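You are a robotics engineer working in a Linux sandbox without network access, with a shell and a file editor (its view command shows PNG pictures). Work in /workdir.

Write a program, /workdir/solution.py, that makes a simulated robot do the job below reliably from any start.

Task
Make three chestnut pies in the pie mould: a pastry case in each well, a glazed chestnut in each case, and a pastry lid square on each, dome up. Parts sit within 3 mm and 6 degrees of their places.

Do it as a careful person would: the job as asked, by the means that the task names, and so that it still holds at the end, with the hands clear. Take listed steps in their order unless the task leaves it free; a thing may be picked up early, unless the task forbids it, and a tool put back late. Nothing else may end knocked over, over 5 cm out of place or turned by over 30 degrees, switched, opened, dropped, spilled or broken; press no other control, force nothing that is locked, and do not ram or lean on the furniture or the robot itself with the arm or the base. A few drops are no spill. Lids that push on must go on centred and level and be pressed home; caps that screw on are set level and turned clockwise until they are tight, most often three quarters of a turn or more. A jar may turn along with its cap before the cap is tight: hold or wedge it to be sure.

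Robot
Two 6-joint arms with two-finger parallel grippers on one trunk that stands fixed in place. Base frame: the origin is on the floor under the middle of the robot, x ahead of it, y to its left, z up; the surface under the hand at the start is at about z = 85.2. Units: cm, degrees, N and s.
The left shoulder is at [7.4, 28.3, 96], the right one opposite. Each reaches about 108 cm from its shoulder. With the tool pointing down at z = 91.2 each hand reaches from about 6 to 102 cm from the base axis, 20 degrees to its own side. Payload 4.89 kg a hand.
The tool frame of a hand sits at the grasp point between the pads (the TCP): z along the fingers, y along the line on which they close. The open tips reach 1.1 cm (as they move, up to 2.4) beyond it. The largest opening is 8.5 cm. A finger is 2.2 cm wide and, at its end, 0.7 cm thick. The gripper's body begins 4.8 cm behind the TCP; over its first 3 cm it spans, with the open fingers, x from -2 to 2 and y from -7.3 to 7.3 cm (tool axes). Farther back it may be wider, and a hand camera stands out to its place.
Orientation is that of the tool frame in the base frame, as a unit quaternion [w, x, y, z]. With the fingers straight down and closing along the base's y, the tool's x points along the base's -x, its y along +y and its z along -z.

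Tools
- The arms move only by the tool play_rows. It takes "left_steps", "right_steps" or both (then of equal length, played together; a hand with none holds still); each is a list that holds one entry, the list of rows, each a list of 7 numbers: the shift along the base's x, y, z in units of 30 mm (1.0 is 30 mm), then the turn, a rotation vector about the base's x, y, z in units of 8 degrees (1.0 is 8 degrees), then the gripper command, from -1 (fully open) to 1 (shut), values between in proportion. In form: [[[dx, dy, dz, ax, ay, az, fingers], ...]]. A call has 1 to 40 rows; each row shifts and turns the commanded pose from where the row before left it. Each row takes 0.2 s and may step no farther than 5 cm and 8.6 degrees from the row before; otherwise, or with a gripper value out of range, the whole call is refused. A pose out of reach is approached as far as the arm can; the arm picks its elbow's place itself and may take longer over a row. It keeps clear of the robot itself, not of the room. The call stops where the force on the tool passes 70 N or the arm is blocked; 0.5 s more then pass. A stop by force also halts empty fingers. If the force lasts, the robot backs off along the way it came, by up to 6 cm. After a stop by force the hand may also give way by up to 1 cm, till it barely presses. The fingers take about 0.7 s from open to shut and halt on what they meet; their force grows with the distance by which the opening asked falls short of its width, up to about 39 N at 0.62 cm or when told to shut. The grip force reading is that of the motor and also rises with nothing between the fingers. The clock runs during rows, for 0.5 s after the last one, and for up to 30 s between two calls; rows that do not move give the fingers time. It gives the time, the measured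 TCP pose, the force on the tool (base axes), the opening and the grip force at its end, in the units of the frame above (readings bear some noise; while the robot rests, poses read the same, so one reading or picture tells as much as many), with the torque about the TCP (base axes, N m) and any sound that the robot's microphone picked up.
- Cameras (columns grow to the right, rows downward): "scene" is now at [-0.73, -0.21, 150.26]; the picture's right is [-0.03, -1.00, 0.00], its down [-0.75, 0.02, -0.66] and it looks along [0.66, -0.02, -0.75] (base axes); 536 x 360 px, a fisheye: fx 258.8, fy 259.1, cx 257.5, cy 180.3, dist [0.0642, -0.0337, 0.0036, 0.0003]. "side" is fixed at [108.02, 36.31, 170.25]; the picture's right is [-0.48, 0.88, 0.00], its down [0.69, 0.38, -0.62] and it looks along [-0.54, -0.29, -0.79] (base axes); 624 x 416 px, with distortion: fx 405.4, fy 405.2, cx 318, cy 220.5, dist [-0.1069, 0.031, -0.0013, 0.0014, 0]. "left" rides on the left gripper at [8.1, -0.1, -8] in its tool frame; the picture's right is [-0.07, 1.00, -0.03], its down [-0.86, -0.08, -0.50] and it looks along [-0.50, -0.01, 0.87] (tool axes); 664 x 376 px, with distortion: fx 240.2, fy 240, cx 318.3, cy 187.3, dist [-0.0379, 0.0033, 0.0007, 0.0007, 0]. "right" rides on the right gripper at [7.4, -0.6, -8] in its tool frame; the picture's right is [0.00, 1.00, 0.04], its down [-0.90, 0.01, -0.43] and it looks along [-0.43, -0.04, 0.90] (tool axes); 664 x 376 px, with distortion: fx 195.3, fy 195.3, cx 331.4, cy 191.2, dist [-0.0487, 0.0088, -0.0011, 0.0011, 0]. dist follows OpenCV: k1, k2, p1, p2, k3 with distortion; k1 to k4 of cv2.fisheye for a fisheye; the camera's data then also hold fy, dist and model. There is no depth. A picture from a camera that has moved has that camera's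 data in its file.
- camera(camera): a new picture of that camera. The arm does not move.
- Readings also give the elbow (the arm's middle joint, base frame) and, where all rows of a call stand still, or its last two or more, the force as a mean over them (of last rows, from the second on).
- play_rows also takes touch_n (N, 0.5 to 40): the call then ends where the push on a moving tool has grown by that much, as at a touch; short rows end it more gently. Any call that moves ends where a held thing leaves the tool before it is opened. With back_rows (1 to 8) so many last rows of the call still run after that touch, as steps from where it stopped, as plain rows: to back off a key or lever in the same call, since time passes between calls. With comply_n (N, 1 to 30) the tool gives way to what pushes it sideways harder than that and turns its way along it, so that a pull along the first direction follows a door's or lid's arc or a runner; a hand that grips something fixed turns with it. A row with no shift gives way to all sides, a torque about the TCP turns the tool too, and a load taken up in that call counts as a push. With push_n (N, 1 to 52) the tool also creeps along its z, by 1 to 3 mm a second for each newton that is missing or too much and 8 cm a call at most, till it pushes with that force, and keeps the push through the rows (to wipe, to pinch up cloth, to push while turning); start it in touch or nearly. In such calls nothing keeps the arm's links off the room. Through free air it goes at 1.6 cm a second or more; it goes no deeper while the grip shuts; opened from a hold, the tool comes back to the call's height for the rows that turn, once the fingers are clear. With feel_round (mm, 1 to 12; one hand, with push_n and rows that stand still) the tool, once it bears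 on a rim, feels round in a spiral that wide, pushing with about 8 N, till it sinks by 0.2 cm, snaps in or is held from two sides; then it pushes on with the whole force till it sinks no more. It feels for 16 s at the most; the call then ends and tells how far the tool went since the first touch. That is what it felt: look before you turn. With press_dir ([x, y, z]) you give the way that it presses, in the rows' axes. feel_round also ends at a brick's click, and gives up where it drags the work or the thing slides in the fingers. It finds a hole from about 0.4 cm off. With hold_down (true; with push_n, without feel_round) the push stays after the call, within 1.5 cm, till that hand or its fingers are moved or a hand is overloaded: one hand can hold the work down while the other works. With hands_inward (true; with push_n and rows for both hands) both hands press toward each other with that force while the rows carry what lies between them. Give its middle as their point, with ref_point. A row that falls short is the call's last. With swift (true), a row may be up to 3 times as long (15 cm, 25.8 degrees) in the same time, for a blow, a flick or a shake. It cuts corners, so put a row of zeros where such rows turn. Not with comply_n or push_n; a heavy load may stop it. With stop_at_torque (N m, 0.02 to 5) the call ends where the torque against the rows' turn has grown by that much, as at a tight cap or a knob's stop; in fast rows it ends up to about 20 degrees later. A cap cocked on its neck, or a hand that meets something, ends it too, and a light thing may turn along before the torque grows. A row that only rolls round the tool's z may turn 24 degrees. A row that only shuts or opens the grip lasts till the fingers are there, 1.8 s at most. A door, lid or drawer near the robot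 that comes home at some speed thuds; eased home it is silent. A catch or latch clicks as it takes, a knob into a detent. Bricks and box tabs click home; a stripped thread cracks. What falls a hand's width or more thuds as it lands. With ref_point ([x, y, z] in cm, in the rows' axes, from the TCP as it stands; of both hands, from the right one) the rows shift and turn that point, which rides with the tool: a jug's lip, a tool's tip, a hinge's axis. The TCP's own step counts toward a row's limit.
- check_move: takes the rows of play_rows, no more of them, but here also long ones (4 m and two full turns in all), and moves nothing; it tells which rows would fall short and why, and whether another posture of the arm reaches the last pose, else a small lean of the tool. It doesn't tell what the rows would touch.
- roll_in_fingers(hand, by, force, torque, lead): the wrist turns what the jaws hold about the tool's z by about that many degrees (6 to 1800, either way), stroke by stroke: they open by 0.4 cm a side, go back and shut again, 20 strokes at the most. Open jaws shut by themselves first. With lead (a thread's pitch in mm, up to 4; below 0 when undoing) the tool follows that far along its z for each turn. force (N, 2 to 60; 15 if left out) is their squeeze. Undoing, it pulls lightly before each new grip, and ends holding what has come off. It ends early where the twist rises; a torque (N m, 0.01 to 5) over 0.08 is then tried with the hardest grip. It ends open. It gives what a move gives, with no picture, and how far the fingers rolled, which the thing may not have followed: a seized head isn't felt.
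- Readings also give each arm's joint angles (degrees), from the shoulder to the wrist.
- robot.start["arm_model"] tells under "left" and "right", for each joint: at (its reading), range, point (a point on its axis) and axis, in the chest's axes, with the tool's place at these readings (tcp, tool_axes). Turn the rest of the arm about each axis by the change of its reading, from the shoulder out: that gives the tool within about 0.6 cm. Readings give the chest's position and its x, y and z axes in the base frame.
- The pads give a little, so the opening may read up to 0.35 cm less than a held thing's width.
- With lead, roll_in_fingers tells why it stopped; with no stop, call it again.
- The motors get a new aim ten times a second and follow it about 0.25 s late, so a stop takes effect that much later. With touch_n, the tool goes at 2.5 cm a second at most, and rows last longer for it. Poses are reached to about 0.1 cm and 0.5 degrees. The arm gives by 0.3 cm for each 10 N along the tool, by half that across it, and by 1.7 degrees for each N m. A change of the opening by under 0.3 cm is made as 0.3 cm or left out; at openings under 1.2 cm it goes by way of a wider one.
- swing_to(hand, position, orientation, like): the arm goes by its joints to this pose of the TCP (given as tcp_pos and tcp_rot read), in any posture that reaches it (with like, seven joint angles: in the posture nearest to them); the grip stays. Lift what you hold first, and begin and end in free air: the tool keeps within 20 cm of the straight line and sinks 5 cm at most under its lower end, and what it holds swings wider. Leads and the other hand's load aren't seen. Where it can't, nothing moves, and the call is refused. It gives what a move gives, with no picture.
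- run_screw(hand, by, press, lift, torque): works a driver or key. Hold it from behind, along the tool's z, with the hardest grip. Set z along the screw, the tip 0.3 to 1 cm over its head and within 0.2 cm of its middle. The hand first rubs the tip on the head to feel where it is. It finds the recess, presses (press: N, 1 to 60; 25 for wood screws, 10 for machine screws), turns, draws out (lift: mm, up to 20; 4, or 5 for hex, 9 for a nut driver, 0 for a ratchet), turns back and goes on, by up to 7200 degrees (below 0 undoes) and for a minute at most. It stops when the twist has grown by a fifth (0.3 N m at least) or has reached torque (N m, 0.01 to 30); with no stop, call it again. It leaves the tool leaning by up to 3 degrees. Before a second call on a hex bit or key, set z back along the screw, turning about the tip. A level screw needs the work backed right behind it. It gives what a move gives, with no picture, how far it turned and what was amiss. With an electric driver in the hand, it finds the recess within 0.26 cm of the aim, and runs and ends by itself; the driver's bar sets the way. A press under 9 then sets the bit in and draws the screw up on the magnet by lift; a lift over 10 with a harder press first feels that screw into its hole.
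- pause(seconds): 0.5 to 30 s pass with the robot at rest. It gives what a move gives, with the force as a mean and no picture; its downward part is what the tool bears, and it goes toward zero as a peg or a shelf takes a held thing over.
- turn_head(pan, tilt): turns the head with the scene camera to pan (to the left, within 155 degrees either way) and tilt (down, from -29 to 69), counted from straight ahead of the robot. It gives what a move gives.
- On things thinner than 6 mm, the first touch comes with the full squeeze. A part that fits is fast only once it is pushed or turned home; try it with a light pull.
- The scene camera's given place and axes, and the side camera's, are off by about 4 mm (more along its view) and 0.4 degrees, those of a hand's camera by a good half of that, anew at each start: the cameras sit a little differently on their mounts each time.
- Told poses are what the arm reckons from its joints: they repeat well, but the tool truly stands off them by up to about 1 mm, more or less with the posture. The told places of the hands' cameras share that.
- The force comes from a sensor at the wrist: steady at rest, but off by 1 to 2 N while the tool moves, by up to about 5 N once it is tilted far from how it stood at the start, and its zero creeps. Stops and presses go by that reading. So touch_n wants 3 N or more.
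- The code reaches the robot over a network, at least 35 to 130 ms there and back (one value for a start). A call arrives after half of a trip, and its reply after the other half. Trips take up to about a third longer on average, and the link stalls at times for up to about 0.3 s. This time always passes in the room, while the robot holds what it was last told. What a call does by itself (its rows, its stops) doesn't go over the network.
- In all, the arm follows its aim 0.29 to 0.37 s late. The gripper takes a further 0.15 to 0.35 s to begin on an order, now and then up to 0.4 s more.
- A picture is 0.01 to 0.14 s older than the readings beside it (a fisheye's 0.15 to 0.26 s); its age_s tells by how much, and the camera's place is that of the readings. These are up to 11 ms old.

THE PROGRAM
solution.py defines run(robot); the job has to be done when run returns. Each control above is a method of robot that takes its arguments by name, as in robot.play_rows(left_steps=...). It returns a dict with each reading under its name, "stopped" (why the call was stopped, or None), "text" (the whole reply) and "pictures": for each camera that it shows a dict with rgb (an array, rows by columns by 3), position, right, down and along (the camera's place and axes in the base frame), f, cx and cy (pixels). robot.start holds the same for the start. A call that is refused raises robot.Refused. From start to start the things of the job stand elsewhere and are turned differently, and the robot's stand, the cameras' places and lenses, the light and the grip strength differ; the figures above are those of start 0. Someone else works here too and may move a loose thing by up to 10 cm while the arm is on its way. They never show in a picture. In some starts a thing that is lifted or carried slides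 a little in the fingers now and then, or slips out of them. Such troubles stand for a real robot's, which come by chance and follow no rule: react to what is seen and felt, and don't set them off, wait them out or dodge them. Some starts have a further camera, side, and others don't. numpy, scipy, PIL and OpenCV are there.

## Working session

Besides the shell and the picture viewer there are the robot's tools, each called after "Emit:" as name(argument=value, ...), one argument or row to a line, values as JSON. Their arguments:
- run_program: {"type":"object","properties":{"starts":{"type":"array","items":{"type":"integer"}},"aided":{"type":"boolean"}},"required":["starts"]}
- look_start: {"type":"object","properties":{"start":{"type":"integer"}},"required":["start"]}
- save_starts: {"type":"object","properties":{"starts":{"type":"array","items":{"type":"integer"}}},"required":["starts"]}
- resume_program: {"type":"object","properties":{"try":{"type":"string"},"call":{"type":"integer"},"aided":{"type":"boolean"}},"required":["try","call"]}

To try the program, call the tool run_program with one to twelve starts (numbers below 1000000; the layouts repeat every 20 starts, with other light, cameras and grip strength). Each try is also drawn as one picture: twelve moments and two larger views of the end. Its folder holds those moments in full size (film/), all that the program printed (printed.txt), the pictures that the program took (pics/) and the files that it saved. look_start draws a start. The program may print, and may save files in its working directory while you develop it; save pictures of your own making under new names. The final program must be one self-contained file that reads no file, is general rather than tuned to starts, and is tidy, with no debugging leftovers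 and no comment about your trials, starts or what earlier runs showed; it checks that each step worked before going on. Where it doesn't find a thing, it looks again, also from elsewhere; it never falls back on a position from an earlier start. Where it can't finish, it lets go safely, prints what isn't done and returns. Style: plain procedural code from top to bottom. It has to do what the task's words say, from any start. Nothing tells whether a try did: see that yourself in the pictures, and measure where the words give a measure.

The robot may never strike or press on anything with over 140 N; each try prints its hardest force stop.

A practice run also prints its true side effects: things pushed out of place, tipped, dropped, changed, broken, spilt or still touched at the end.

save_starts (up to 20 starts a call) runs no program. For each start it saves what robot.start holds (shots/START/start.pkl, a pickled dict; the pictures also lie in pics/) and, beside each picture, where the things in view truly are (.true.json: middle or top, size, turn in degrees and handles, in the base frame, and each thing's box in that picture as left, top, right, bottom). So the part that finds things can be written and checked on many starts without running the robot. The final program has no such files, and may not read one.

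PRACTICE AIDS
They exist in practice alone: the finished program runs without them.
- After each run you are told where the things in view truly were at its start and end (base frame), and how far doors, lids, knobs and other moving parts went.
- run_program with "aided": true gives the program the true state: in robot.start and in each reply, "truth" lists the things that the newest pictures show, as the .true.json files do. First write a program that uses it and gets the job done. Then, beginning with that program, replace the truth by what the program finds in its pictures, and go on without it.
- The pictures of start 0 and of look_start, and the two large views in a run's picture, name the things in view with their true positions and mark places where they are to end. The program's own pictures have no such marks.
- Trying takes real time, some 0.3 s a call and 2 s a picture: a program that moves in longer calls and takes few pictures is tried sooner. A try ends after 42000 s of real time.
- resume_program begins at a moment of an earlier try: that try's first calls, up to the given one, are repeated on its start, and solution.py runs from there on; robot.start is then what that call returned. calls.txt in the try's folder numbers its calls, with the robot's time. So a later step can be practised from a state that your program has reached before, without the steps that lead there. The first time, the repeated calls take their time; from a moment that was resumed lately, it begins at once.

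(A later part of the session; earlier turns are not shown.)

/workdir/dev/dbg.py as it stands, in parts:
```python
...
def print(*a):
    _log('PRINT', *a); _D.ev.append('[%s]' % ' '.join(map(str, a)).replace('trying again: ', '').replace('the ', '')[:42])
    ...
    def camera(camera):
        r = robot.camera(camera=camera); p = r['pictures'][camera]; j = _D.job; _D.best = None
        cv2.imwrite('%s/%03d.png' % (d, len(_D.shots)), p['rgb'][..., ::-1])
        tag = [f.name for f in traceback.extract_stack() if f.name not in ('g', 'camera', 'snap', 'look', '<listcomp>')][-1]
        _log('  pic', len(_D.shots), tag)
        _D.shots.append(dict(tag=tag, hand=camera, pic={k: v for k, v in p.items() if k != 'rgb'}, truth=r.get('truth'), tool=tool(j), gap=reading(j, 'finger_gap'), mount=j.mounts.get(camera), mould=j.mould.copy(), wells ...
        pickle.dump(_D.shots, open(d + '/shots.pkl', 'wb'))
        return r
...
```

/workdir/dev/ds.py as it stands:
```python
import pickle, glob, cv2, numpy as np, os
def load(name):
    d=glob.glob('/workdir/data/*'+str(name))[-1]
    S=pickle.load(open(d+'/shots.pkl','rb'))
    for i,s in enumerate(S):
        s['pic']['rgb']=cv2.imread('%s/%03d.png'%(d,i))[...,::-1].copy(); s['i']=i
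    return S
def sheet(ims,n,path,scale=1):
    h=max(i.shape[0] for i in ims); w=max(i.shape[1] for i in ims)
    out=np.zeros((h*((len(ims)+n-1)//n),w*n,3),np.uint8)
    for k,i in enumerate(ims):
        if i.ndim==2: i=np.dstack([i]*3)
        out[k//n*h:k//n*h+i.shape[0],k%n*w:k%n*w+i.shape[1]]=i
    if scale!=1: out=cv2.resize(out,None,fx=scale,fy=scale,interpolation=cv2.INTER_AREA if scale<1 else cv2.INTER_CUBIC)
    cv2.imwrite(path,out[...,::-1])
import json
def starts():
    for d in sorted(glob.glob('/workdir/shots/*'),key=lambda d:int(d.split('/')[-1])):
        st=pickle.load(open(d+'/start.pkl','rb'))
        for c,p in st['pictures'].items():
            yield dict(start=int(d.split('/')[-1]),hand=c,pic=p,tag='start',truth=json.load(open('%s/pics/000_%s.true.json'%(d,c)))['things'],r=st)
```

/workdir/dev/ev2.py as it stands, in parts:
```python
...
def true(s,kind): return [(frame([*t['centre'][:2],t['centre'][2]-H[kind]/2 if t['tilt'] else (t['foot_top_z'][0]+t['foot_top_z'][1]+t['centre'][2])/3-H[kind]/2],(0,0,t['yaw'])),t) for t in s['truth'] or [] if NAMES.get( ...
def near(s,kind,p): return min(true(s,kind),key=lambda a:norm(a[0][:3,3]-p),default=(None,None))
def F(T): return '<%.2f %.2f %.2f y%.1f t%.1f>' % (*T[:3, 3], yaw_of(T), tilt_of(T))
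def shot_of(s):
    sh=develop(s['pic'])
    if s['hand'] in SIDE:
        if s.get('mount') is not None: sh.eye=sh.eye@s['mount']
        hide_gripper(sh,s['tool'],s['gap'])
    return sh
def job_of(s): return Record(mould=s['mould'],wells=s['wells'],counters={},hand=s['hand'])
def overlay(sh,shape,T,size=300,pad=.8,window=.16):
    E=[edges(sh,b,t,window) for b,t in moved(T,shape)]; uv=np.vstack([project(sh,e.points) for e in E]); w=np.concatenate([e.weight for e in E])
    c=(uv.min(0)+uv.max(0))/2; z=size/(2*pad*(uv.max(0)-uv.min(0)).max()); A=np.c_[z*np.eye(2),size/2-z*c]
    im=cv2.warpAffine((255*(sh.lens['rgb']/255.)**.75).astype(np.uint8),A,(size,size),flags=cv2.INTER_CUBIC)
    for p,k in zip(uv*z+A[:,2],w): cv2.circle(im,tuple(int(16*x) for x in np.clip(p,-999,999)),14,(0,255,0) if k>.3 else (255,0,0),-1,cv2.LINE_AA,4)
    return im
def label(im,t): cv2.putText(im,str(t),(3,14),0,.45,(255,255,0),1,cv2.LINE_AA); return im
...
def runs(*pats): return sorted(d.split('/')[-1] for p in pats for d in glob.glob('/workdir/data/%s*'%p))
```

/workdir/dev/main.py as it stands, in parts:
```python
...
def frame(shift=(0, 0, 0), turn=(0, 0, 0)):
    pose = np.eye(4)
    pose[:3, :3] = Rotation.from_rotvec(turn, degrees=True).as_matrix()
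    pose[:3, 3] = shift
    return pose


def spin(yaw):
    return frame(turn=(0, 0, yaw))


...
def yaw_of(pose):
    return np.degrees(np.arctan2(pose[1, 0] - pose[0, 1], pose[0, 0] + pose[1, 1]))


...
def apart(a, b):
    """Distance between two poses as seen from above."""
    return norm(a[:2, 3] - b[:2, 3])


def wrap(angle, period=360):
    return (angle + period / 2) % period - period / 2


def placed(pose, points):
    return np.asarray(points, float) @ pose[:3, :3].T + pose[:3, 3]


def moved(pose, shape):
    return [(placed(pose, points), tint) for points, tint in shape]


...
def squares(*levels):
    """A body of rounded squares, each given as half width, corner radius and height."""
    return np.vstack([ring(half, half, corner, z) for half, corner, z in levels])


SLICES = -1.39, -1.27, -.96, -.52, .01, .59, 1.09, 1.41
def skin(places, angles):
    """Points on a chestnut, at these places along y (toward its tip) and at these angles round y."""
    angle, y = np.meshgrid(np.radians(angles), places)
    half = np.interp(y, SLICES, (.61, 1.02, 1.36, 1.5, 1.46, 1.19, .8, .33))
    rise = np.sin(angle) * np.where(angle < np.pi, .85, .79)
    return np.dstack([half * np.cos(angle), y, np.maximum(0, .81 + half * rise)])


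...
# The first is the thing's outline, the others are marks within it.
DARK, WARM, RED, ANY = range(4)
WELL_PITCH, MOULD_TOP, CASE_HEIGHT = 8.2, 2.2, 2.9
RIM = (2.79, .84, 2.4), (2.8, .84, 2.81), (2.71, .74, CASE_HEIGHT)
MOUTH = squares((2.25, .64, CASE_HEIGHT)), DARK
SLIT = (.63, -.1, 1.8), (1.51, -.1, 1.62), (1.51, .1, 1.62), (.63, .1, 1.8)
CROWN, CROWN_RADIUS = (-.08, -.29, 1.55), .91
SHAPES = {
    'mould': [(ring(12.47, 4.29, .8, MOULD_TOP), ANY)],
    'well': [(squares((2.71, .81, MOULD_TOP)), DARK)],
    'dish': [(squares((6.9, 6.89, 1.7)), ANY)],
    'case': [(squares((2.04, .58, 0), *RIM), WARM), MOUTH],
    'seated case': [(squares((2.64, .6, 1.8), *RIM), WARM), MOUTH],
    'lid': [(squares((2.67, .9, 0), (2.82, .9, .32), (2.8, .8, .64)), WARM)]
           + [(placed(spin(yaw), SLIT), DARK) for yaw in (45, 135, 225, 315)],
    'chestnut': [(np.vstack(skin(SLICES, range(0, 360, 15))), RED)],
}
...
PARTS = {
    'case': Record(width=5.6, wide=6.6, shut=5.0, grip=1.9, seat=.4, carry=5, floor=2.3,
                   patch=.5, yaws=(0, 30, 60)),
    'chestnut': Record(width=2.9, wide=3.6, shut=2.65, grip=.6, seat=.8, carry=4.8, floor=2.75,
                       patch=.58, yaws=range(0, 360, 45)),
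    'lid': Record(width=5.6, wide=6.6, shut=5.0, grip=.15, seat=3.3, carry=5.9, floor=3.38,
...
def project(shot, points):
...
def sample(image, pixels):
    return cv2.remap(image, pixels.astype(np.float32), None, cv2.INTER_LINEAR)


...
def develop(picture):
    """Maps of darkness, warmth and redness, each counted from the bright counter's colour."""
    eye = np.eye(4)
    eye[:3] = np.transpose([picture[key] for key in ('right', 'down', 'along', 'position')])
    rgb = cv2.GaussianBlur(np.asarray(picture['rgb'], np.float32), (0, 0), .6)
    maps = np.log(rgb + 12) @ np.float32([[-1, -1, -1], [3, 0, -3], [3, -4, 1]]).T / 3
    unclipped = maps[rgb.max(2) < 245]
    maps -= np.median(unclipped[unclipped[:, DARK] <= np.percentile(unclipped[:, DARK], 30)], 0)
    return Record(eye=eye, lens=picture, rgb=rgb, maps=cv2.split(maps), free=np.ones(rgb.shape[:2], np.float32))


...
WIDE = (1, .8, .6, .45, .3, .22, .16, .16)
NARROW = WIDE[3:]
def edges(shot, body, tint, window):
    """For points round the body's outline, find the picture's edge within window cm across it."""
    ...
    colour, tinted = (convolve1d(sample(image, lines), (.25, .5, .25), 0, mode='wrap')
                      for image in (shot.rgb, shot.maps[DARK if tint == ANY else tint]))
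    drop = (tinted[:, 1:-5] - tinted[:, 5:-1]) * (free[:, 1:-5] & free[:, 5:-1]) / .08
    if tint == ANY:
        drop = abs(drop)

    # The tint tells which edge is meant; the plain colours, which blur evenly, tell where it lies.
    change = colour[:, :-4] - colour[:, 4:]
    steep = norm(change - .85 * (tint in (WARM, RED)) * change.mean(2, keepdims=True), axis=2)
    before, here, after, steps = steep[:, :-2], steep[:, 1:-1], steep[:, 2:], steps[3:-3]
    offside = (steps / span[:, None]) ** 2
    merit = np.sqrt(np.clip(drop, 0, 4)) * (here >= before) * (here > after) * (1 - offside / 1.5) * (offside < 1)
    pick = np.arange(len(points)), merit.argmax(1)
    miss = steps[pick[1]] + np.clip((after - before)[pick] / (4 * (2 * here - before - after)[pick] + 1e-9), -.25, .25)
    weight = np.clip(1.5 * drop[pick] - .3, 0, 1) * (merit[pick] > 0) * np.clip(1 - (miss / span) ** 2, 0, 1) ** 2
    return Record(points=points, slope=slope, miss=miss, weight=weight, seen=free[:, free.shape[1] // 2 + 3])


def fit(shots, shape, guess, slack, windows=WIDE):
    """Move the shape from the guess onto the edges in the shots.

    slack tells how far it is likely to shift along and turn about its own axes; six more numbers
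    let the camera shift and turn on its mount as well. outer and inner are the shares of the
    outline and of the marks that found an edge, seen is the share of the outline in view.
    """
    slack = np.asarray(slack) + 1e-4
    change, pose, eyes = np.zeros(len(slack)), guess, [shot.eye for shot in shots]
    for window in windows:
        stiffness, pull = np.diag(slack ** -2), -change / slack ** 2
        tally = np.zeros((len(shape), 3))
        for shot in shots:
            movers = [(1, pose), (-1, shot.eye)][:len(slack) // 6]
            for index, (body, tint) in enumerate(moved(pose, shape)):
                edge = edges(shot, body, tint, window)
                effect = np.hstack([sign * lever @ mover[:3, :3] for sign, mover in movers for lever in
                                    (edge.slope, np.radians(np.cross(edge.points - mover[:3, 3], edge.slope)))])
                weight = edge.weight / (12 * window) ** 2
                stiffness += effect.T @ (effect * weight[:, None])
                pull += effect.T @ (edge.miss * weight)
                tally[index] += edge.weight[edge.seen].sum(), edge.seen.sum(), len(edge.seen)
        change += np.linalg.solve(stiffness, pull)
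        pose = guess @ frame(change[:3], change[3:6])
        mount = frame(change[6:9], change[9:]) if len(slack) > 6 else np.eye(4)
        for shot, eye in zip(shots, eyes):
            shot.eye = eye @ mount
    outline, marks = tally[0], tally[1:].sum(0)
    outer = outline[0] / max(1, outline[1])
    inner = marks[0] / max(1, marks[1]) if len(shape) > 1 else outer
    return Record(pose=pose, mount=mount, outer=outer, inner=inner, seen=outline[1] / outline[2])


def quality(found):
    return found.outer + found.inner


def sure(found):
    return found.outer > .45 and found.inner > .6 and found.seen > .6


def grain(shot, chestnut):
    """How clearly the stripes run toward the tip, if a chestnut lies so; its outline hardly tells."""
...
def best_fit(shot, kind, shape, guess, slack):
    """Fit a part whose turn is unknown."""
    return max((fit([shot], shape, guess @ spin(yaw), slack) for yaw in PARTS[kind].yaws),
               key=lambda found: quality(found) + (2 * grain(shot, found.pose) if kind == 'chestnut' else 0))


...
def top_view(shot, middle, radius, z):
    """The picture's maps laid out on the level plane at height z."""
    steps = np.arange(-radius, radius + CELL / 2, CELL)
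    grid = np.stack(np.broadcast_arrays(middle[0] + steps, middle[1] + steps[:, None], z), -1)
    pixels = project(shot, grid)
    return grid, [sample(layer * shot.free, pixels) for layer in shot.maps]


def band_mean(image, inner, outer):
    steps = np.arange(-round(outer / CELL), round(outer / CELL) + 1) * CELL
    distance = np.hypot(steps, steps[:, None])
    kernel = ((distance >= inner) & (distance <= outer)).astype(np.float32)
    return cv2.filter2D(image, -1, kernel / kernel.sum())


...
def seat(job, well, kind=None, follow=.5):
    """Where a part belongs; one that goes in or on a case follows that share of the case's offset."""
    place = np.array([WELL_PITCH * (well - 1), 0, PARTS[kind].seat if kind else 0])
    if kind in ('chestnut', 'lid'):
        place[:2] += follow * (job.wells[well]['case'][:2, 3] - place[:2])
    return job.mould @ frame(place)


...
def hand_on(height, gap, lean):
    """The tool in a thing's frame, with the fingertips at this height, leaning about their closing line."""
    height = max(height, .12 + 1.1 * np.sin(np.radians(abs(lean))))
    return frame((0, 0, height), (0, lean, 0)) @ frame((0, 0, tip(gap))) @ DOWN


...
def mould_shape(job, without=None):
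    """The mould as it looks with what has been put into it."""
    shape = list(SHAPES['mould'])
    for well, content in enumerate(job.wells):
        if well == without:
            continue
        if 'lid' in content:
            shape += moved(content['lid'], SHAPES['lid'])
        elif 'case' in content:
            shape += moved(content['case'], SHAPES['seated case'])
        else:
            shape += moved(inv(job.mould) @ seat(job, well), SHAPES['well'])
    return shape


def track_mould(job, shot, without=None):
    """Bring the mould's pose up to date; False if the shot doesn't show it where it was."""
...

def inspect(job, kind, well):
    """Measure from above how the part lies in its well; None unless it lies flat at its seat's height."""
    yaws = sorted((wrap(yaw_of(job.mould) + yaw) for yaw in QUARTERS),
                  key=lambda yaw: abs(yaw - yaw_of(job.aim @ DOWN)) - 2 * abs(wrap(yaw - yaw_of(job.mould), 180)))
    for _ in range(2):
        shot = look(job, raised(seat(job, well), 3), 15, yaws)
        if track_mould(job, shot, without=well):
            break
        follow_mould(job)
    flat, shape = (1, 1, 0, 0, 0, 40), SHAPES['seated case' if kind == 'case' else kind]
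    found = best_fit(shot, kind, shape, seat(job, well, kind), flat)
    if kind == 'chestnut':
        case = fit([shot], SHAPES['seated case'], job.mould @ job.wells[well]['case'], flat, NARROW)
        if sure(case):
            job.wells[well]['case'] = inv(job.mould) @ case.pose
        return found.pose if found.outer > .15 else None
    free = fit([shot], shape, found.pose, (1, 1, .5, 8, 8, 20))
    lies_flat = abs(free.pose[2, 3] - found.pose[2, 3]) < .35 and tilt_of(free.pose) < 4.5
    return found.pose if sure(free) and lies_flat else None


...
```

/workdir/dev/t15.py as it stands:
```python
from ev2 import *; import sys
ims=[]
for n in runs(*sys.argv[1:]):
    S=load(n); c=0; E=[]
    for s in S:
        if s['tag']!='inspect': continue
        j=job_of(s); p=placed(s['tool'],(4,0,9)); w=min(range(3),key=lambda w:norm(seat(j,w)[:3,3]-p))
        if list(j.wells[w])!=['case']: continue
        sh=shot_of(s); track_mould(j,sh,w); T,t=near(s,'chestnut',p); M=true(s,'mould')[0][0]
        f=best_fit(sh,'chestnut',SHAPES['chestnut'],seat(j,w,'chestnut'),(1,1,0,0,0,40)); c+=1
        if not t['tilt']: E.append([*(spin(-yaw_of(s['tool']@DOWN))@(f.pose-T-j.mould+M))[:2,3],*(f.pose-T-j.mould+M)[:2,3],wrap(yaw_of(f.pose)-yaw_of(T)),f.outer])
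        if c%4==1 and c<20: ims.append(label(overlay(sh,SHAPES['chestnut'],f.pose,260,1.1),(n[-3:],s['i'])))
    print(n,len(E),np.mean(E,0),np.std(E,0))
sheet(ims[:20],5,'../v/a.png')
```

```bash
cd /workdir/dev && python t15.py 027 && cat > t21.py <<'E'
from ev2 import *; import sys
ims=[]
for n,c0 in (('027_start307',4),('027_start313',1),('024_start200',1)):
    S=load(n); c=0
    for s in S[::1 if n[-3:]!='200' else -1]:
        if s['tag']!='inspect': continue
        j=job_of(s); p=placed(s['tool'],(4,0,9)); w=min(range(3),key=lambda w:norm(seat(j,w)[:3,3]-p))
        if list(j.wells[w])!=['case']: continue
        sh=shot_of(s); track_mould(j,sh,w); T,t=near(s,'chestnut',p)
        if n[-3:]=='200' and not t['tilt']: continue
        c+=1
        if c>c0: break
        if c0==4 and c in (2,): continue
        f=best_fit(sh,'chestnut',SHAPES['chestnut'],seat(j,w,'chestnut'),(1,1,0,0,0,40)); print(n,t['tilt'],f.outer,grain(sh,f.pose))
        ims.append(label(overlay(sh,SHAPES['chestnut'],f.pose,240,1.1),(n[-3:],s['i'])))
        rgb=sh.lens['rgb']; sh.lens['rgb']=np.dstack([np.clip(sh.maps[RED]*600+60,0,255)]*3); ims.append(overlay(sh,SHAPES['chestnut'],f.pose,240,1.1))
sheet(ims[::2]+ims[1::2],5,'../v/a.png')
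E
python t21.py
```

```text
027_start302 12 [-0.04  0.01 -0.03  0.02 -9.38  0.59] [ 0.07  0.06  0.09  0.03 28.99  0.11]
027_start304 11 [-0.02  0.02 -0.    0.03  0.95  0.57] [0.04 0.04 0.05 0.04 3.73 0.04]
027_start306 10 [-0.03 -0.11 -0.04 -0.1  -4.5   0.57] [0.07 0.04 0.07 0.04 8.77 0.08]
027_start307 4 [  0.14  -0.14   0.15  -0.14 -17.79   0.18] [ 0.08  0.1   0.08  0.1  46.15  0.04]
027_start309 9 [ 0.03 -0.09 -0.04 -0.08  1.04  0.67] [0.05 0.03 0.04 0.04 5.96 0.14]
027_start310 12 [-0.02 -0.02 -0.02 -0.01  0.06  0.8 ] [0.03 0.03 0.03 0.03 3.47 0.06]
027_start311 10 [-0.02  0.01 -0.01  0.01  2.23  0.74] [0.04 0.03 0.04 0.03 3.98 0.09]
027_start312 9 [-0.07 -0.01 -0.07 -0.    2.45  0.53] [0.06 0.05 0.05 0.05 4.39 0.07]
027_start313 12 [-0.07 -0.   -0.04  0.05 -0.54  0.68] [0.05 0.03 0.03 0.05 3.96 0.07]
027_start317 11 [-0.05 -0.06 -0.08 -0.01 -1.94  0.74] [0.04 0.05 0.05 0.03 1.71 0.09]
027_start307 0 0.21925920261565054 0.23461299
027_start307 0 0.17728566118800607 0.22427258
027_start307 0 0.12066420328259192 0.3664782
027_start313 0 0.6648374521815684 0.39822683
024_start200 146 0.5399114411701393 0.29160142
```

View /workdir/v/a.png

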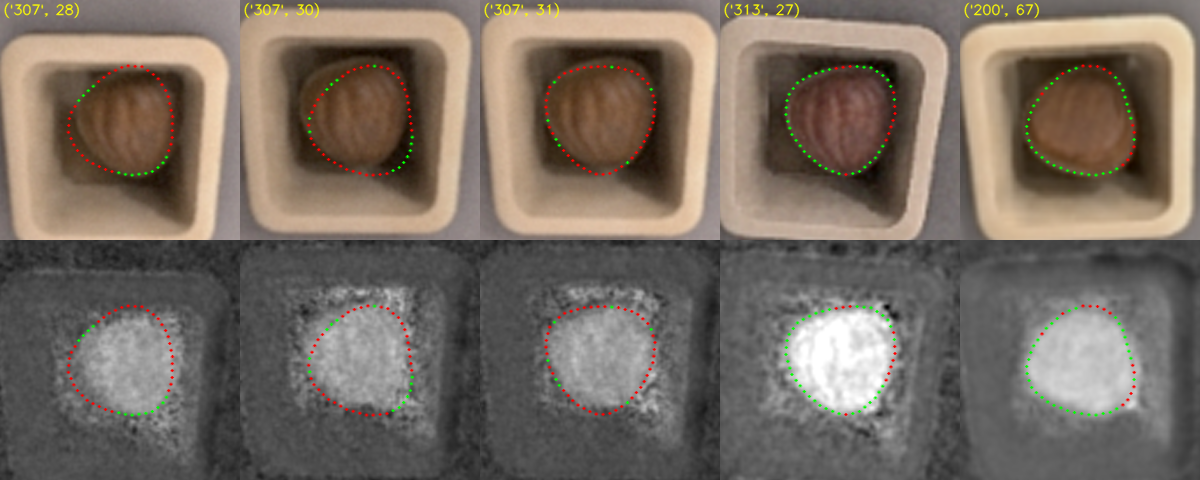

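```bash
cd /workdir/dev && cat > t22.py <<'E'
# cache of chestnut-in-case views
from ev2 import *; import sys
out=[]
for n in runs('019','024','026','027'):
    S=load(n); L=[]
    for s in S:
        if s['tag']!='inspect': continue
        j=job_of(s); p=placed(s['tool'],(4,0,9)); w=min(range(3),key=lambda w:norm(seat(j,w)[:3,3]-p))
        if list(j.wells[w])!=['case']: continue
        T,t=near(s,'chestnut',p); C,_=near(s,'case',p)
        if t is None or t['tilt'] or apart(T,C)>1: continue
        L.append((s,j,w,T,C))
    for s,j,w,T,C in L[::max(1,len(L)//10)][:12]:
        sh=shot_of(s); track_mould(j,sh,w); c=fit([sh],SHAPES['seated case'],j.mould@j.wells[w]['case'],(1,1,0,0,0,40),NARROW)
        out.append(dict(n=n,s={k:s[k] for k in('pic','hand','mount','tool','gap','i')},seat=seat(j,w,'chestnut'),case=c.pose,T=T,off=((j.mould-true(s,'mould')[0][0])[:3,3]+(c.pose-C)[:3,3])/2))
pickle.dump(out,open('../v/incase.pkl','wb')); print(len(out))
E
python t22.py; cat > t23.py <<'E'
from ev2 import *
D=pickle.load(open('../v/incase.pkl','rb')); seen=set(); A=[];B=[];C=[]
for d in D:
    if d['n'] in seen or d['n'][-3:] not in ('307','306','302','304','312','219','309','201'): continue
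    if d['n'][:3]=='019': continue
    seen.add(d['n']); sh=shot_of(d['s']); x=np.linspace(-3,3,160); uv=project(sh,placed(d['seat'],np.dstack(np.broadcast_arrays(x,x[:,None],.8))))
    rgb=sample(sh.rgb,uv); p=np.median(sample(sh.rgb,project(sh,placed(d['case'],squares((2.5,.7,2.9)))[None]))[0],0); n=rgb/p
    A.append(label((255*(rgb/255)**.75).astype(np.uint8),d['n'][-3:]))
    for L,m in ((B,n[...,0]-n[...,1]),(C,n[...,0]-4/3*n[...,1]+n[...,2]/3)):
        v=np.median(m[70:90,70:90]); L.append(label(np.dstack([np.clip(60+150*m/v,0,255).astype(np.uint8)]*3),'%.3f'%v))
sheet(A+B+C,len(A),'../v/a.png')
E
python t23.py
```

```text
198
```

View /workdir/v/a.png

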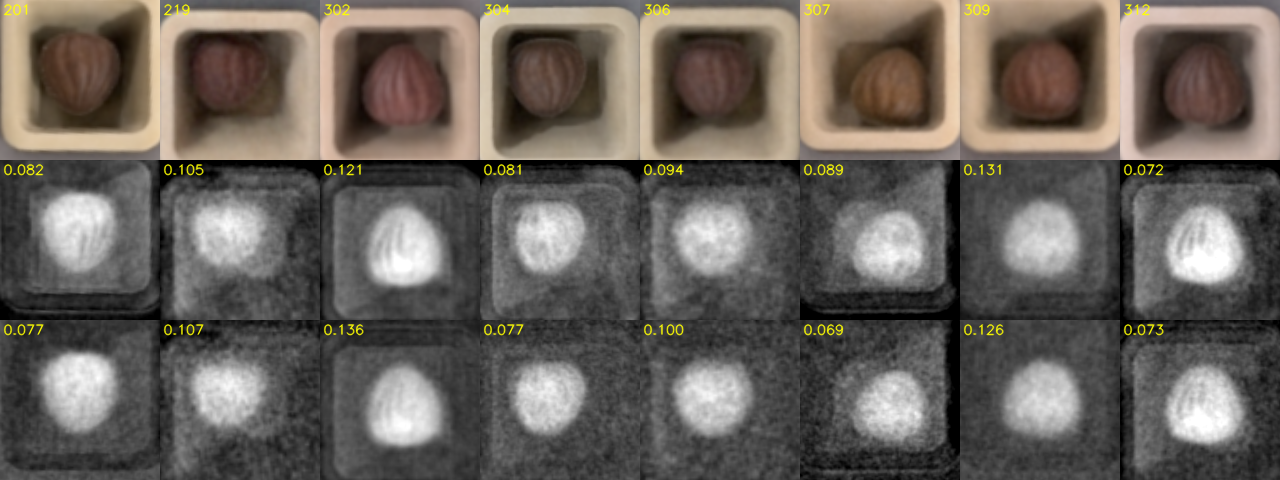

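```bash
cd /workdir/dev && cat > t24.py <<'E'
from ev2 import *; import collections
D=pickle.load(open('../v/incase.pkl','rb'))
def go(gain,own,verbose=0):
    E=collections.defaultdict(list)
    for d in D:
        sh=shot_of(d['s'])
        if gain:
            p=np.median(sample(sh.rgb,project(sh,placed(d['case'],squares((2.5,.7,2.9)))[None]))[0],0); n=sh.rgb/p
            m=(n[...,0]-n[...,1]).astype(np.float32); sh.maps=[sh.maps[0],sh.maps[1],gain*m]
            if own: sh.rgb=np.dstack([m,0*m,-m])*100
        f=best_fit(sh,'chestnut',SHAPES['chestnut'],d['seat'],(1,1,0,0,0,40))
        e=(f.pose-d['T'])[:3,3]-d['off']; E[d['n']].append([*e[:2],wrap(yaw_of(f.pose)-yaw_of(d['T'])),f.outer,grain(sh,f.pose),*(d['T'][:3,:3].T@e)[:2],*(d['s']['tool'][:3,:3].T@e)[:2]])
    A=np.vstack(list(E.values())); r=norm(A[:,:2],axis=1)
    print(gain,own,'rms %.3f p95 %.2f max %.2f wrong %d'%(np.sqrt((r**2).mean()),np.percentile(r,95),r.max(),(abs(A[:,2])>30).sum()),'outer',np.percentile(A[:,3],(0,10,50)),'grain',np.percentile(A[:,4],(0,10,50)),'bias',A[:,5:].mean(0))
    if verbose:
        for n,e in E.items(): print(n,np.mean(e,0)[:5],np.std(e,0)[:3])
if __name__=='__main__':
    go(0,0); go(2,0); go(3.5,0); go(3.5,1)
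E
time python t24.py
```

```text
0 0 rms 0.092 p95 0.13 max 0.61 wrong 4 outer [0.11 0.37 0.63] grain [0.2  0.26 0.33] bias [-0.01 -0.    0.01 -0.01]
2 0 rms 0.115 p95 0.24 max 0.63 wrong 8 outer [0.13 0.3  0.58] grain [0.17 0.27 0.33] bias [-0.   -0.01  0.01 -0.02]
3.5 0 rms 0.098 p95 0.14 max 0.62 wrong 7 outer [0.28 0.55 0.78] grain [0.18 0.26 0.33] bias [-0.01 -0.01  0.01 -0.02]
3.5 1 rms 0.115 p95 0.19 max 0.63 wrong 10 outer [0.37 0.55 0.72] grain [0.11 0.25 0.36] bias [ 0.02  0.01 -0.03 -0.02]
real	1m18.319s
user	1m12.298s
sys	0m1.074s
```

```bash
cd /workdir/dev && cat > t25.py <<'E'
from ev2 import *; import collections
D=pickle.load(open('../v/incase.pkl','rb'))
def prep(d,gain,mix):
    sh=shot_of(d['s'])
    p=np.median(sample(sh.rgb,project(sh,placed(d['case'],squares((2.5,.7,2.9)))[None]))[0],0); n=sh.rgb/p
    m=(n[...,0]-n[...,1]).astype(np.float32); sh.maps=[sh.maps[0],sh.maps[1],gain*m+mix*sh.maps[2]]
    grid,maps=top_view(sh,d['case'][:3,3],4,d['seat'][2,3]+.95)
    score=band_mean(maps[RED],0,1.35)*(norm(grid[...,:2]-d['case'][:2,3],axis=2)<1.1)
    cell=np.unravel_index(score.argmax(),score.shape)
    return sh,frame([*grid[cell][:2],d['seat'][2,3]]),score.max()
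def go(gain,mix,windows,slack,verbose=0):
    E=collections.defaultdict(list)
    for d in D:
        sh,g,sc=prep(d,gain,mix)
        f=max((fit([sh],SHAPES['chestnut'],g@spin(y)@frame((0,.15,0)),(slack,slack,0,0,0,40),windows) for y in range(0,360,30)),key=lambda f:f.outer+grain(sh,f.pose))
        e=(f.pose-d['T'])[:3,3]-d['off']; E[d['n']].append([*e[:2],wrap(yaw_of(f.pose)-yaw_of(d['T'])),f.outer,sc,*(d['T'][:3,:3].T@e)[:2],*(d['s']['tool'][:3,:3].T@e)[:2]])
    A=np.vstack(list(E.values())); r=norm(A[:,:2],axis=1)
    print(gain,mix,len(windows),slack,'rms %.3f p95 %.2f max %.2f wrong %d'%(np.sqrt((r**2).mean()),np.percentile(r,95),r.max(),(abs(A[:,2])>30).sum()),'outer',np.percentile(A[:,3],(0,10,50)),'score',np.percentile(A[:,4],(0,10,50)),'bias',A[:,5:].mean(0))
    if verbose:
        for n,e in E.items(): print(n,np.mean(e,0)[:5],np.std(e,0)[:3])
if __name__=='__main__':
    go(3.5,0,NARROW,.3);go(3.5,0,WIDE,1); go(5,0,NARROW,.3); go(2.5,.4,NARROW,.3,1)
E
time python t25.py
```

```text
3.5 0 5 0.3 rms 0.161 p95 0.14 max 1.95 wrong 4 outer [0.36 0.53 0.79] score [0.19 0.25 0.34] bias [-0.    0.01 -0.   -0.02]
3.5 0 8 1 rms 0.173 p95 0.13 max 2.12 wrong 6 outer [0.34 0.55 0.78] score [0.19 0.25 0.34] bias [-0.   -0.    0.   -0.02]
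5 0 5 0.3 rms 0.158 p95 0.14 max 1.92 wrong 2 outer [0.41 0.59 0.83] score [0.27 0.35 0.49] bias [-0.    0.01 -0.   -0.02]
2.5 0.4 5 0.3 rms 0.146 p95 0.13 max 1.75 wrong 5 outer [0.3  0.51 0.77] score [0.18 0.24 0.35] bias [-0.    0.    0.   -0.02]
019_start200 [ 0.    0.01 -2.55  0.61  0.31] [0.04 0.04 5.9 ]
019_start219 [ 0.65 -0.57 84.24  0.48  0.41] [ 0.67  0.58 79.25]
024_start200 [-0.04  0.01  2.08  0.72  0.31] [0.05 0.04 2.76]
024_start201 [-0.03 -0.04 -2.31  0.7   0.25] [0.04 0.03 3.68]
024_start208 [-0.02  0.04  0.27  0.94  0.51] [0.03 0.05 2.36]
024_start219 [ -0.03   0.   -10.53   0.75   0.36] [ 0.07  0.03 35.85]
026_start203 [ 0.02 -0.06 -2.65  0.45  0.19] [0.03 0.03 6.29]
026_start205 [ 0.01 -0.03 -1.17  0.84  0.41] [0.02 0.03 2.69]
026_start208 [-0.02  0.04  0.55  0.95  0.52] [0.03 0.04 2.09]
027_start302 [-0.02  0.   -1.14  0.78  0.41] [0.04 0.02 4.66]
027_start304 [-0.02 -0.   -3.75  0.69  0.24] [0.04 0.05 4.14]
027_start306 [  0.    -0.07 -11.85   0.61   0.3 ] [ 0.09  0.06 31.78]
027_start307 [ 0.07 -0.06 -1.55  0.42  0.24] [0.07 0.06 6.8 ]
027_start309 [-0.06 -0.02  8.47  0.77  0.36] [ 0.11  0.04 64.98]
027_start310 [-0.03 -0.   -0.81  0.87  0.47] [0.04 0.04 3.46]
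027_start311 [-0.02 -0.    1.28  0.83  0.34] [0.05 0.03 3.11]
027_start312 [-0.03 -0.01 -0.34  0.69  0.26] [0.06 0.04 5.32]
027_start313 [-0.03  0.03 -0.63  0.86  0.43] [0.03 0.04 3.53]
027_start317 [-0.05 -0.01 -1.05  0.88  0.36] [0.03 0.04 2.08]
real	1m23.869s
user	1m17.505s
sys	0m1.601s
```

```bash
cd /workdir && grep -A2 "BRING  case" runs/027_start306/log.txt | grep "spot_parts case" | cut -c1-200 | head -4; for s in 309 313; do echo == $s; sed -n '/BRING  lid/,$p' runs/027_start$s/log.txt | grep "inspect (\|track False\|spot_mould\|in_hand\|ADJ\|PLACE" | cut -c1-150 | head -19; done
```

```text
49    spot_parts case -> [<53.68 7.49 82.89 y1.7 t1.1> o0.99 i0.27 s1.00]
54    spot_parts case -> []
56    spot_parts case -> []
58    spot_parts case -> []
== 309
383 PLACE  lid way(left c0 <51.93 -23.37 84.92 y27.4 t0.0> q270 lean0 w0)
387    in_hand <0.20 0.00 -0.37 y-0.2 t0.6>  o0.58 i0.98 s0.68 5.12 2.8
398    inspect ('lid', 0) <-0.00 0.03 3.30 y89.7 t0.0>  87.51 y135.3 t0.4> o0.86 i0.98 s1.00 TRUE [ 0.14  0.07 -0.   -0.53  0.  ]
413 PLACE  lid way(left c1 <46.47 -15.63 84.95 y25.1 t0.0> q270 lean0 w1)
418    in_hand <0.12 -0.02 -0.31 y-0.1 t0.3>  o0.55 i0.98 s0.68 5.08 2.4
428    inspect ('lid', 1) <0.00 0.02 3.30 y-0.1 t0.0> 4 87.53 y45.5 t0.6> o0.79 i0.98 s1.00 TRUE [ 0.14 -0.   -0.    0.47  0.  ]
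446 PLACE  lid way(left c3 <88.09 8.81 84.78 y27.9 t0.0> q0 lean0 w2)
451    in_hand <0.20 -0.03 -0.33 y-0.0 t0.4>  o0.54 i0.98 s0.68 5.12 2.5
462    inspect ('lid', 2) <-0.05 0.12 3.30 y0.0 t0.0> 9 87.51 y45.6 t0.5> o0.83 i0.98 s1.00 TRUE [ 0.07  0.14 -0.    0.5   0.  ]
462 ADJUST  lid 2 <72.13 -5.52 87.38 y45.5 t0.0>
481    track False <66.46 -11.46 84.08 y45.5 t0.0> o0.51 i0.45 s0.93
484    spot_mould  -> None
486    spot_mould  -> None
489    spot_mould  -> None
495    spot_mould  -> None
501    spot_mould  -> None
504    spot_mould  -> None
508    spot_mould  -> None
512    spot_mould  -> None
== 313
425 PLACE  lid way(left c0 <42.92 -17.25 86.14 y44.7 t0.0> q270 lean0 w0)
429    in_hand <0.33 -0.01 -0.34 y0.4 t1.0>  o0.47 i0.96 s0.66 5.08 1.3
440    inspect ('lid', 0) <0.01 0.28 3.30 y-0.2 t0.0> 0 88.60 y38.1 t0.6> o0.55 i0.94 s1.00 TRUE [ 0.05  0.33  0.   -0.36  0.  ]
440 ADJUST  lid 0 <58.84 -12.37 88.75 y38.2 t0.0>
459    inspect ('lid', 0) <0.02 0.03 3.30 y0.3 t0.0> 8 88.69 y38.5 t0.9> o0.48 i0.95 s1.00 TRUE [ 0.08  0.05  0.   -0.35  0.  ]
475 PLACE  lid way(left c1 <48.87 -23.72 86.12 y-9.0 t0.0> q0 lean0 w1)
480    in_hand <0.19 -0.01 -0.11 y0.3 t0.6>  o0.47 i0.96 s0.66 5.08 2.4
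491    inspect ('lid', 1) <0.02 0.14 3.30 y-0.1 t0.0> 1 88.75 y38.2 t0.3> o0.49 i0.96 s1.00 TRUE [ 0.06  0.08  0.   -0.29  0.  ]
507 PLACE  lid way(left c2 <82.77 7.51 86.16 y46.3 t0.0> q270 lean0 w2)
511    in_hand <0.18 -0.01 -0.33 y0.3 t0.9>  o0.52 i0.97 s0.67 5.01 3.4
522    inspect ('lid', 2) <-0.04 0.16 3.30 y-0.1 t0.0> 9 88.83 y38.3 t0.3> o0.47 i0.96 s1.00 TRUE [-0.02  0.03  0.   -0.35  0.  ]
522 ADJUST  lid 2 <71.77 -2.40 88.75 y38.2 t0.0>
541    inspect ('lid', 2) None 7 88.84 y38.8 t0.4> o0.41 i0.96 s1.00 TRUE [-0.14 -0.13  0.   -0.38  0.  ]
609    inspect ('lid', 0) <0.05 0.03 3.30 y0.4 t0.0> 3 88.63 y38.4 t0.4> o0.86 i0.93 s1.00 TRUE [ 0.08  0.    0.   -0.    0.  ]
611    inspect ('lid', 1) <0.05 0.14 3.30 y-0.3 t0.0> 4 88.66 y37.7 t0.3> o0.94 i0.94 s1.00 TRUE [0.06 0.08 0.   0.03 0.  ]
629    inspect ('lid', 2) <-0.20 -0.02 3.30 y0.3 t0.0> 7 88.78 y38.7 t0.5> o0.48 i0.96 s1.00 TRUE [-0.14 -0.13  0.   -0.33  0.  ]
629 ADJUST  lid 2 <71.82 -2.58 88.75 y38.7 t0.0>
649    inspect ('lid', 2) None 0 88.67 y38.4 t0.8> o0.42 i0.95 s1.00 TRUE [-0.   -0.11  0.   -0.35  0.  ]
```

```bash
cd /workdir/dev && cat > t26.py <<'E'
from ev2 import *
ims=[]
for n in ('027_start309','027_start313'):
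    S=load(n)
    s=[s for s in S if s['tag']=='place'][6]; sh=shot_of(s); g=s['tool']@inv(hand_on(.15,5,0)); shape=moved(np.diag([1,(s['gap']+.1)/5.6,1,1]),SHAPES['lid'])
    f=fit([sh],shape,g,(.4,.1,.25,2,6,2),NARROW); ims.append(overlay(sh,shape,f.pose,330,.65)); print(F(inv(g)@f.pose),F(inv(g)@near(s,'lid',g[:3,3])[0]))
    s=[s for s in S if s['tag']=='inspect' and sum('lid' in w for w in s['wells'])==2][1]; sh=shot_of(s); j=job_of(s)
    T=near(s,'lid',seat(j,2)[:3,3])[0]; f=fit([sh],SHAPES['lid'],T,(1,1,0,0,0,40)); ims.append(overlay(sh,SHAPES['lid'],f.pose,330,.8)); ims.append(overlay(sh,mould_shape(j,2),j.mould,330,.55))
sheet(ims,3,'../v/a.png')
E
python t26.py
```

```text
<0.11 0.00 -0.28 y-0.2 t0.6> <0.05 -0.01 -0.26 y179.4 t0.3>
<0.10 -0.01 -0.10 y0.3 t0.4> <0.03 -0.09 -0.05 y179.4 t0.3>
```

View /workdir/v/a.png

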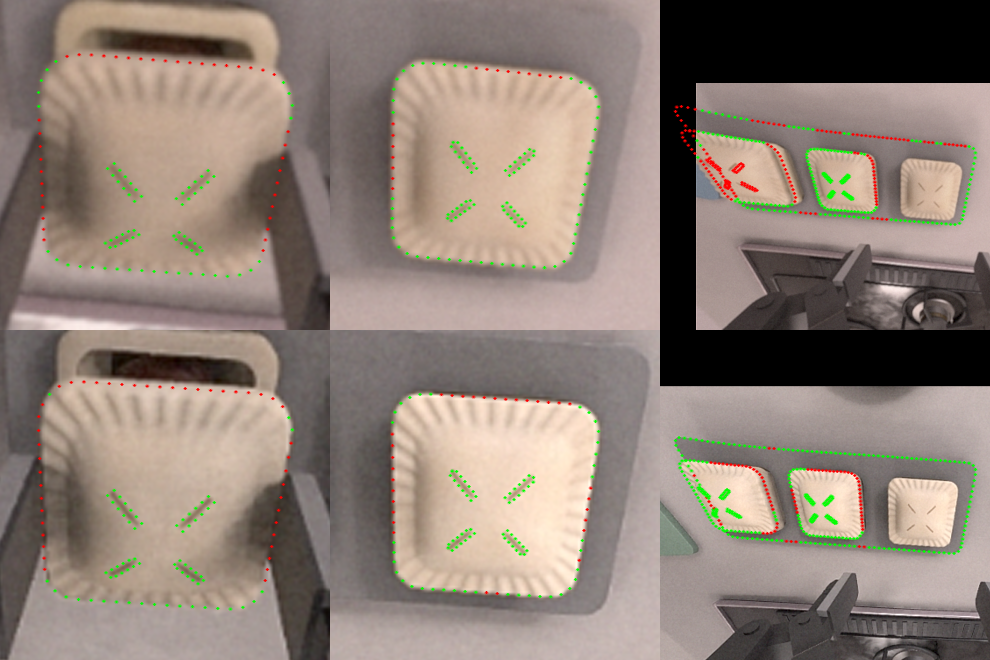

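```bash
cd /workdir/dev && cp main.py main_v2.py && python - <<'E'
s=open('main.py').read()
def rep(a,b,n=1):
    global s
    assert s.count(a)==n,(a,s.count(a)); s=s.replace(a,b)
rep('''DARK, WARM, RED, ANY = range(4)''','''DARK, WARM, RED, PALE, ANY = range(5)''')
rep('''CROWN, CROWN_RADIUS''','''SLITS = [(placed(spin(yaw), SLIT), DARK) for yaw in (45, 135, 225, 315)]
LID = squares((2.67, .9, 0), (2.82, .9, .32), (2.8, .8, .64), (1.45, .8, 1.42), (.65, .5, 1.78))
CROWN, CROWN_RADIUS''')
rep('''    'seated case': [(squares((2.64, .6, 1.8), *RIM), WARM), MOUTH],
    'lid': [(squares((2.67, .9, 0), (2.82, .9, .32), (2.8, .8, .64)), WARM)]
           + [(placed(spin(yaw), SLIT), DARK) for yaw in (45, 135, 225, 315)],
''','''    'seated case': [(squares((2.64, .6, 1.8), *RIM), PALE), MOUTH],
    'lid': [(LID, WARM), *SLITS, (squares((2.15, .7, 0))[::-1], DARK)],
    'seated lid': [(LID, PALE), *SLITS],
''')
rep('''    """Maps of darkness, warmth and redness, each counted from the bright counter's colour."""''','''    """A map for each tint, counted from the bright counter's colour."""''')
rep('''[3, -4, 1]]).T / 3''','''[3, -4, 1], [3.2, .2, -2.8]]).T / 3''')
rep('''(tint in (WARM, RED))''','''(tint in (WARM, RED, PALE))''')
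rep('''def fit(shots, shape''','''def faces(shot, mark):
    """Whether a flat mark is turned toward the camera."""
    normal = np.cross(mark[len(mark) // 4] - mark[0], mark[len(mark) // 2] - mark[0])
    view = shot.eye[:3, 3] - mark.mean(0)
    return normal @ view > .4 * norm(normal) * norm(view)


def fit(shots, shape''')
rep('''                edge = edges(shot, body, tint, window)
''','''                if tint == DARK and not faces(shot, body):
                    continue
                edge = edges(shot, body, tint, window)
''')
rep('''    inner = marks[0] / max(1, marks[1]) if len(shape) > 1 else outer
''','''    inner = marks[0] / marks[1] if marks[1] else outer * (marks[2] == 0)
''')
rep('''            shape += moved(content['lid'], SHAPES['lid'])
''','''            (lid, _), *slits = moved(content['lid'], SHAPES['seated lid'])
            shape += [(np.vstack([lid, placed(content['case'], SHAPES['seated case'][0][0])]), PALE), *slits]
''')
rep('''def inspect(job, kind, well):''','''def bring_out_red(shot, case):
    """Count redness from the colour of this case, in a way that keeps its shaded inside dark."""
    pastry = np.median(sample(shot.rgb, project(shot, placed(case, [squares((2.5, .7, CASE_HEIGHT))])))[0], 0)
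    shot.maps[RED][:] = 5 * (shot.rgb / pastry) @ (1, -1, 0)


def inspect(job, kind, well):''')
rep('''    flat, shape = (1, 1, 0, 0, 0, 40), SHAPES['seated case' if kind == 'case' else kind]
    found = best_fit(shot, kind, shape, seat(job, well, kind), flat)
    if kind == 'chestnut':
        case = fit([shot], SHAPES['seated case'], job.mould @ job.wells[well]['case'], flat, NARROW)
        if sure(case):
            job.wells[well]['case'] = inv(job.mould) @ case.pose
        return found.pose if found.outer > .15 else None
''','''    flat, shape = (1, 1, 0, 0, 0, 40), SHAPES.get('seated ' + kind, SHAPES[kind])
    if kind == 'chestnut':
        case = fit([shot], SHAPES['seated case'], job.mould @ job.wells[well]['case'], flat, NARROW)
        if sure(case):
            job.wells[well]['case'] = inv(job.mould) @ case.pose
        bring_out_red(shot, job.mould @ job.wells[well]['case'])
    found = best_fit(shot, kind, shape, seat(job, well, kind), flat)
    if kind == 'chestnut':
        redness = sample(shot.maps[RED], project(shot, placed(found.pose, skin(SLICES[2:-2], range(45, 136, 15)))))
        return found.pose if np.median(redness) > .2 else None
''')
open('main.py','w').write(s)
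E
cat > t27.py <<'E'
# replay all inspections
from ev2 import *; import sys, collections
E=collections.defaultdict(list); Q=collections.defaultdict(list); R={'full':[],'empty':[]}
last={}
_fit=main.fit
def fit2(*a): last['f']=_fit(*a); return last['f']
main.fit=fit2
_t=main.track_mould
def t2(*a,**k): r=_t(*a,**k); last['q']=quality(last['f']); return True
main.track_mould=t2
_m=np.median
for n in runs(*sys.argv[1:]):
    c=collections.Counter()
    for s in load(n):
        if s['tag']!='inspect': continue
        j=job_of(s); p=placed(s['tool'],(4,0,9)); w=min(range(3),key=lambda w:norm(seat(j,w)[:3,3]-p))
        if len(j.wells[w])>2: continue
        k=list(PARTS)[len(j.wells[w])]; T,t=near(s,k,seat(j,w,k)[:3,3]); c[k]+=1
        if t is None or t['tilt'] or apart(T,seat(j,w))>1 or c[k]>10: continue
        sh=shot_of(s); main.look=lambda *a:sh
        P=main.inspect(j,k,w); Q[k].append((last['q'],last['f'].outer,last['f'].inner))
        if k!='lid':
            if k=='case': j.wells[w]['case']=inv(j.mould)@T; bring_out_red(sh,T); X=best_fit(sh,'chestnut',SHAPES['chestnut'],seat(j,w,'chestnut'),(1,1,0,0,0,40)).pose
            else: X=P if P is not None else T
            R['full' if k=='chestnut' else 'empty'].append(np.median(sample(sh.maps[RED], project(sh, placed(X, skin(SLICES[2:-2], range(45, 136, 15)))))))
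        if P is None: print('None',n,s['i'],k); continue
        e=(P-T-j.mould+true(s,'mould')[0][0])[:3,3]; E[k].append([norm(e[:2]),*(s['tool'][:3,:3].T@e)[:2],wrap(yaw_of(P)-yaw_of(T),360 if k=='chestnut' else 90)])
        if norm(e[:2])>.2: print(n,s['i'],k,np.array(E[k][-1]))
for k,A in E.items():
    A=np.array(A); print(k,len(A),'rms %.3f'%np.sqrt((A[:,0]**2).mean()),np.percentile(A[:,0],(95,100)),A[:,1:].mean(0),'track/outer/inner',np.percentile(Q[k],(0,10),axis=0).T.round(2).tolist())
for k,r in R.items(): print(k,np.percentile(r,(0,10,50,90,100)))
E
time python t27.py 024 026 027
```

```text
Traceback (most recent call last):
  File "/workdir/dev/t27.py", line 21, in <module>
    P=main.inspect(j,k,w); Q[k].append((last['q'],last['f'].outer,last['f'].inner))
  File "/workdir/dev/main.py", line 802, in inspect
    yaws = sorted((wrap(yaw_of(job.mould) + yaw) for yaw in QUARTERS),
  File "/workdir/dev/main.py", line 803, in <lambda>
    key=lambda yaw: abs(yaw - yaw_of(job.aim @ DOWN)) - 2 * abs(wrap(yaw - yaw_of(job.mould), 180)))
                                     ^^^^^^^
AttributeError: 'types.SimpleNamespace' object has no attribute 'aim'

real	0m1.443s
user	0m1.133s
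sys	0m0.149s
```

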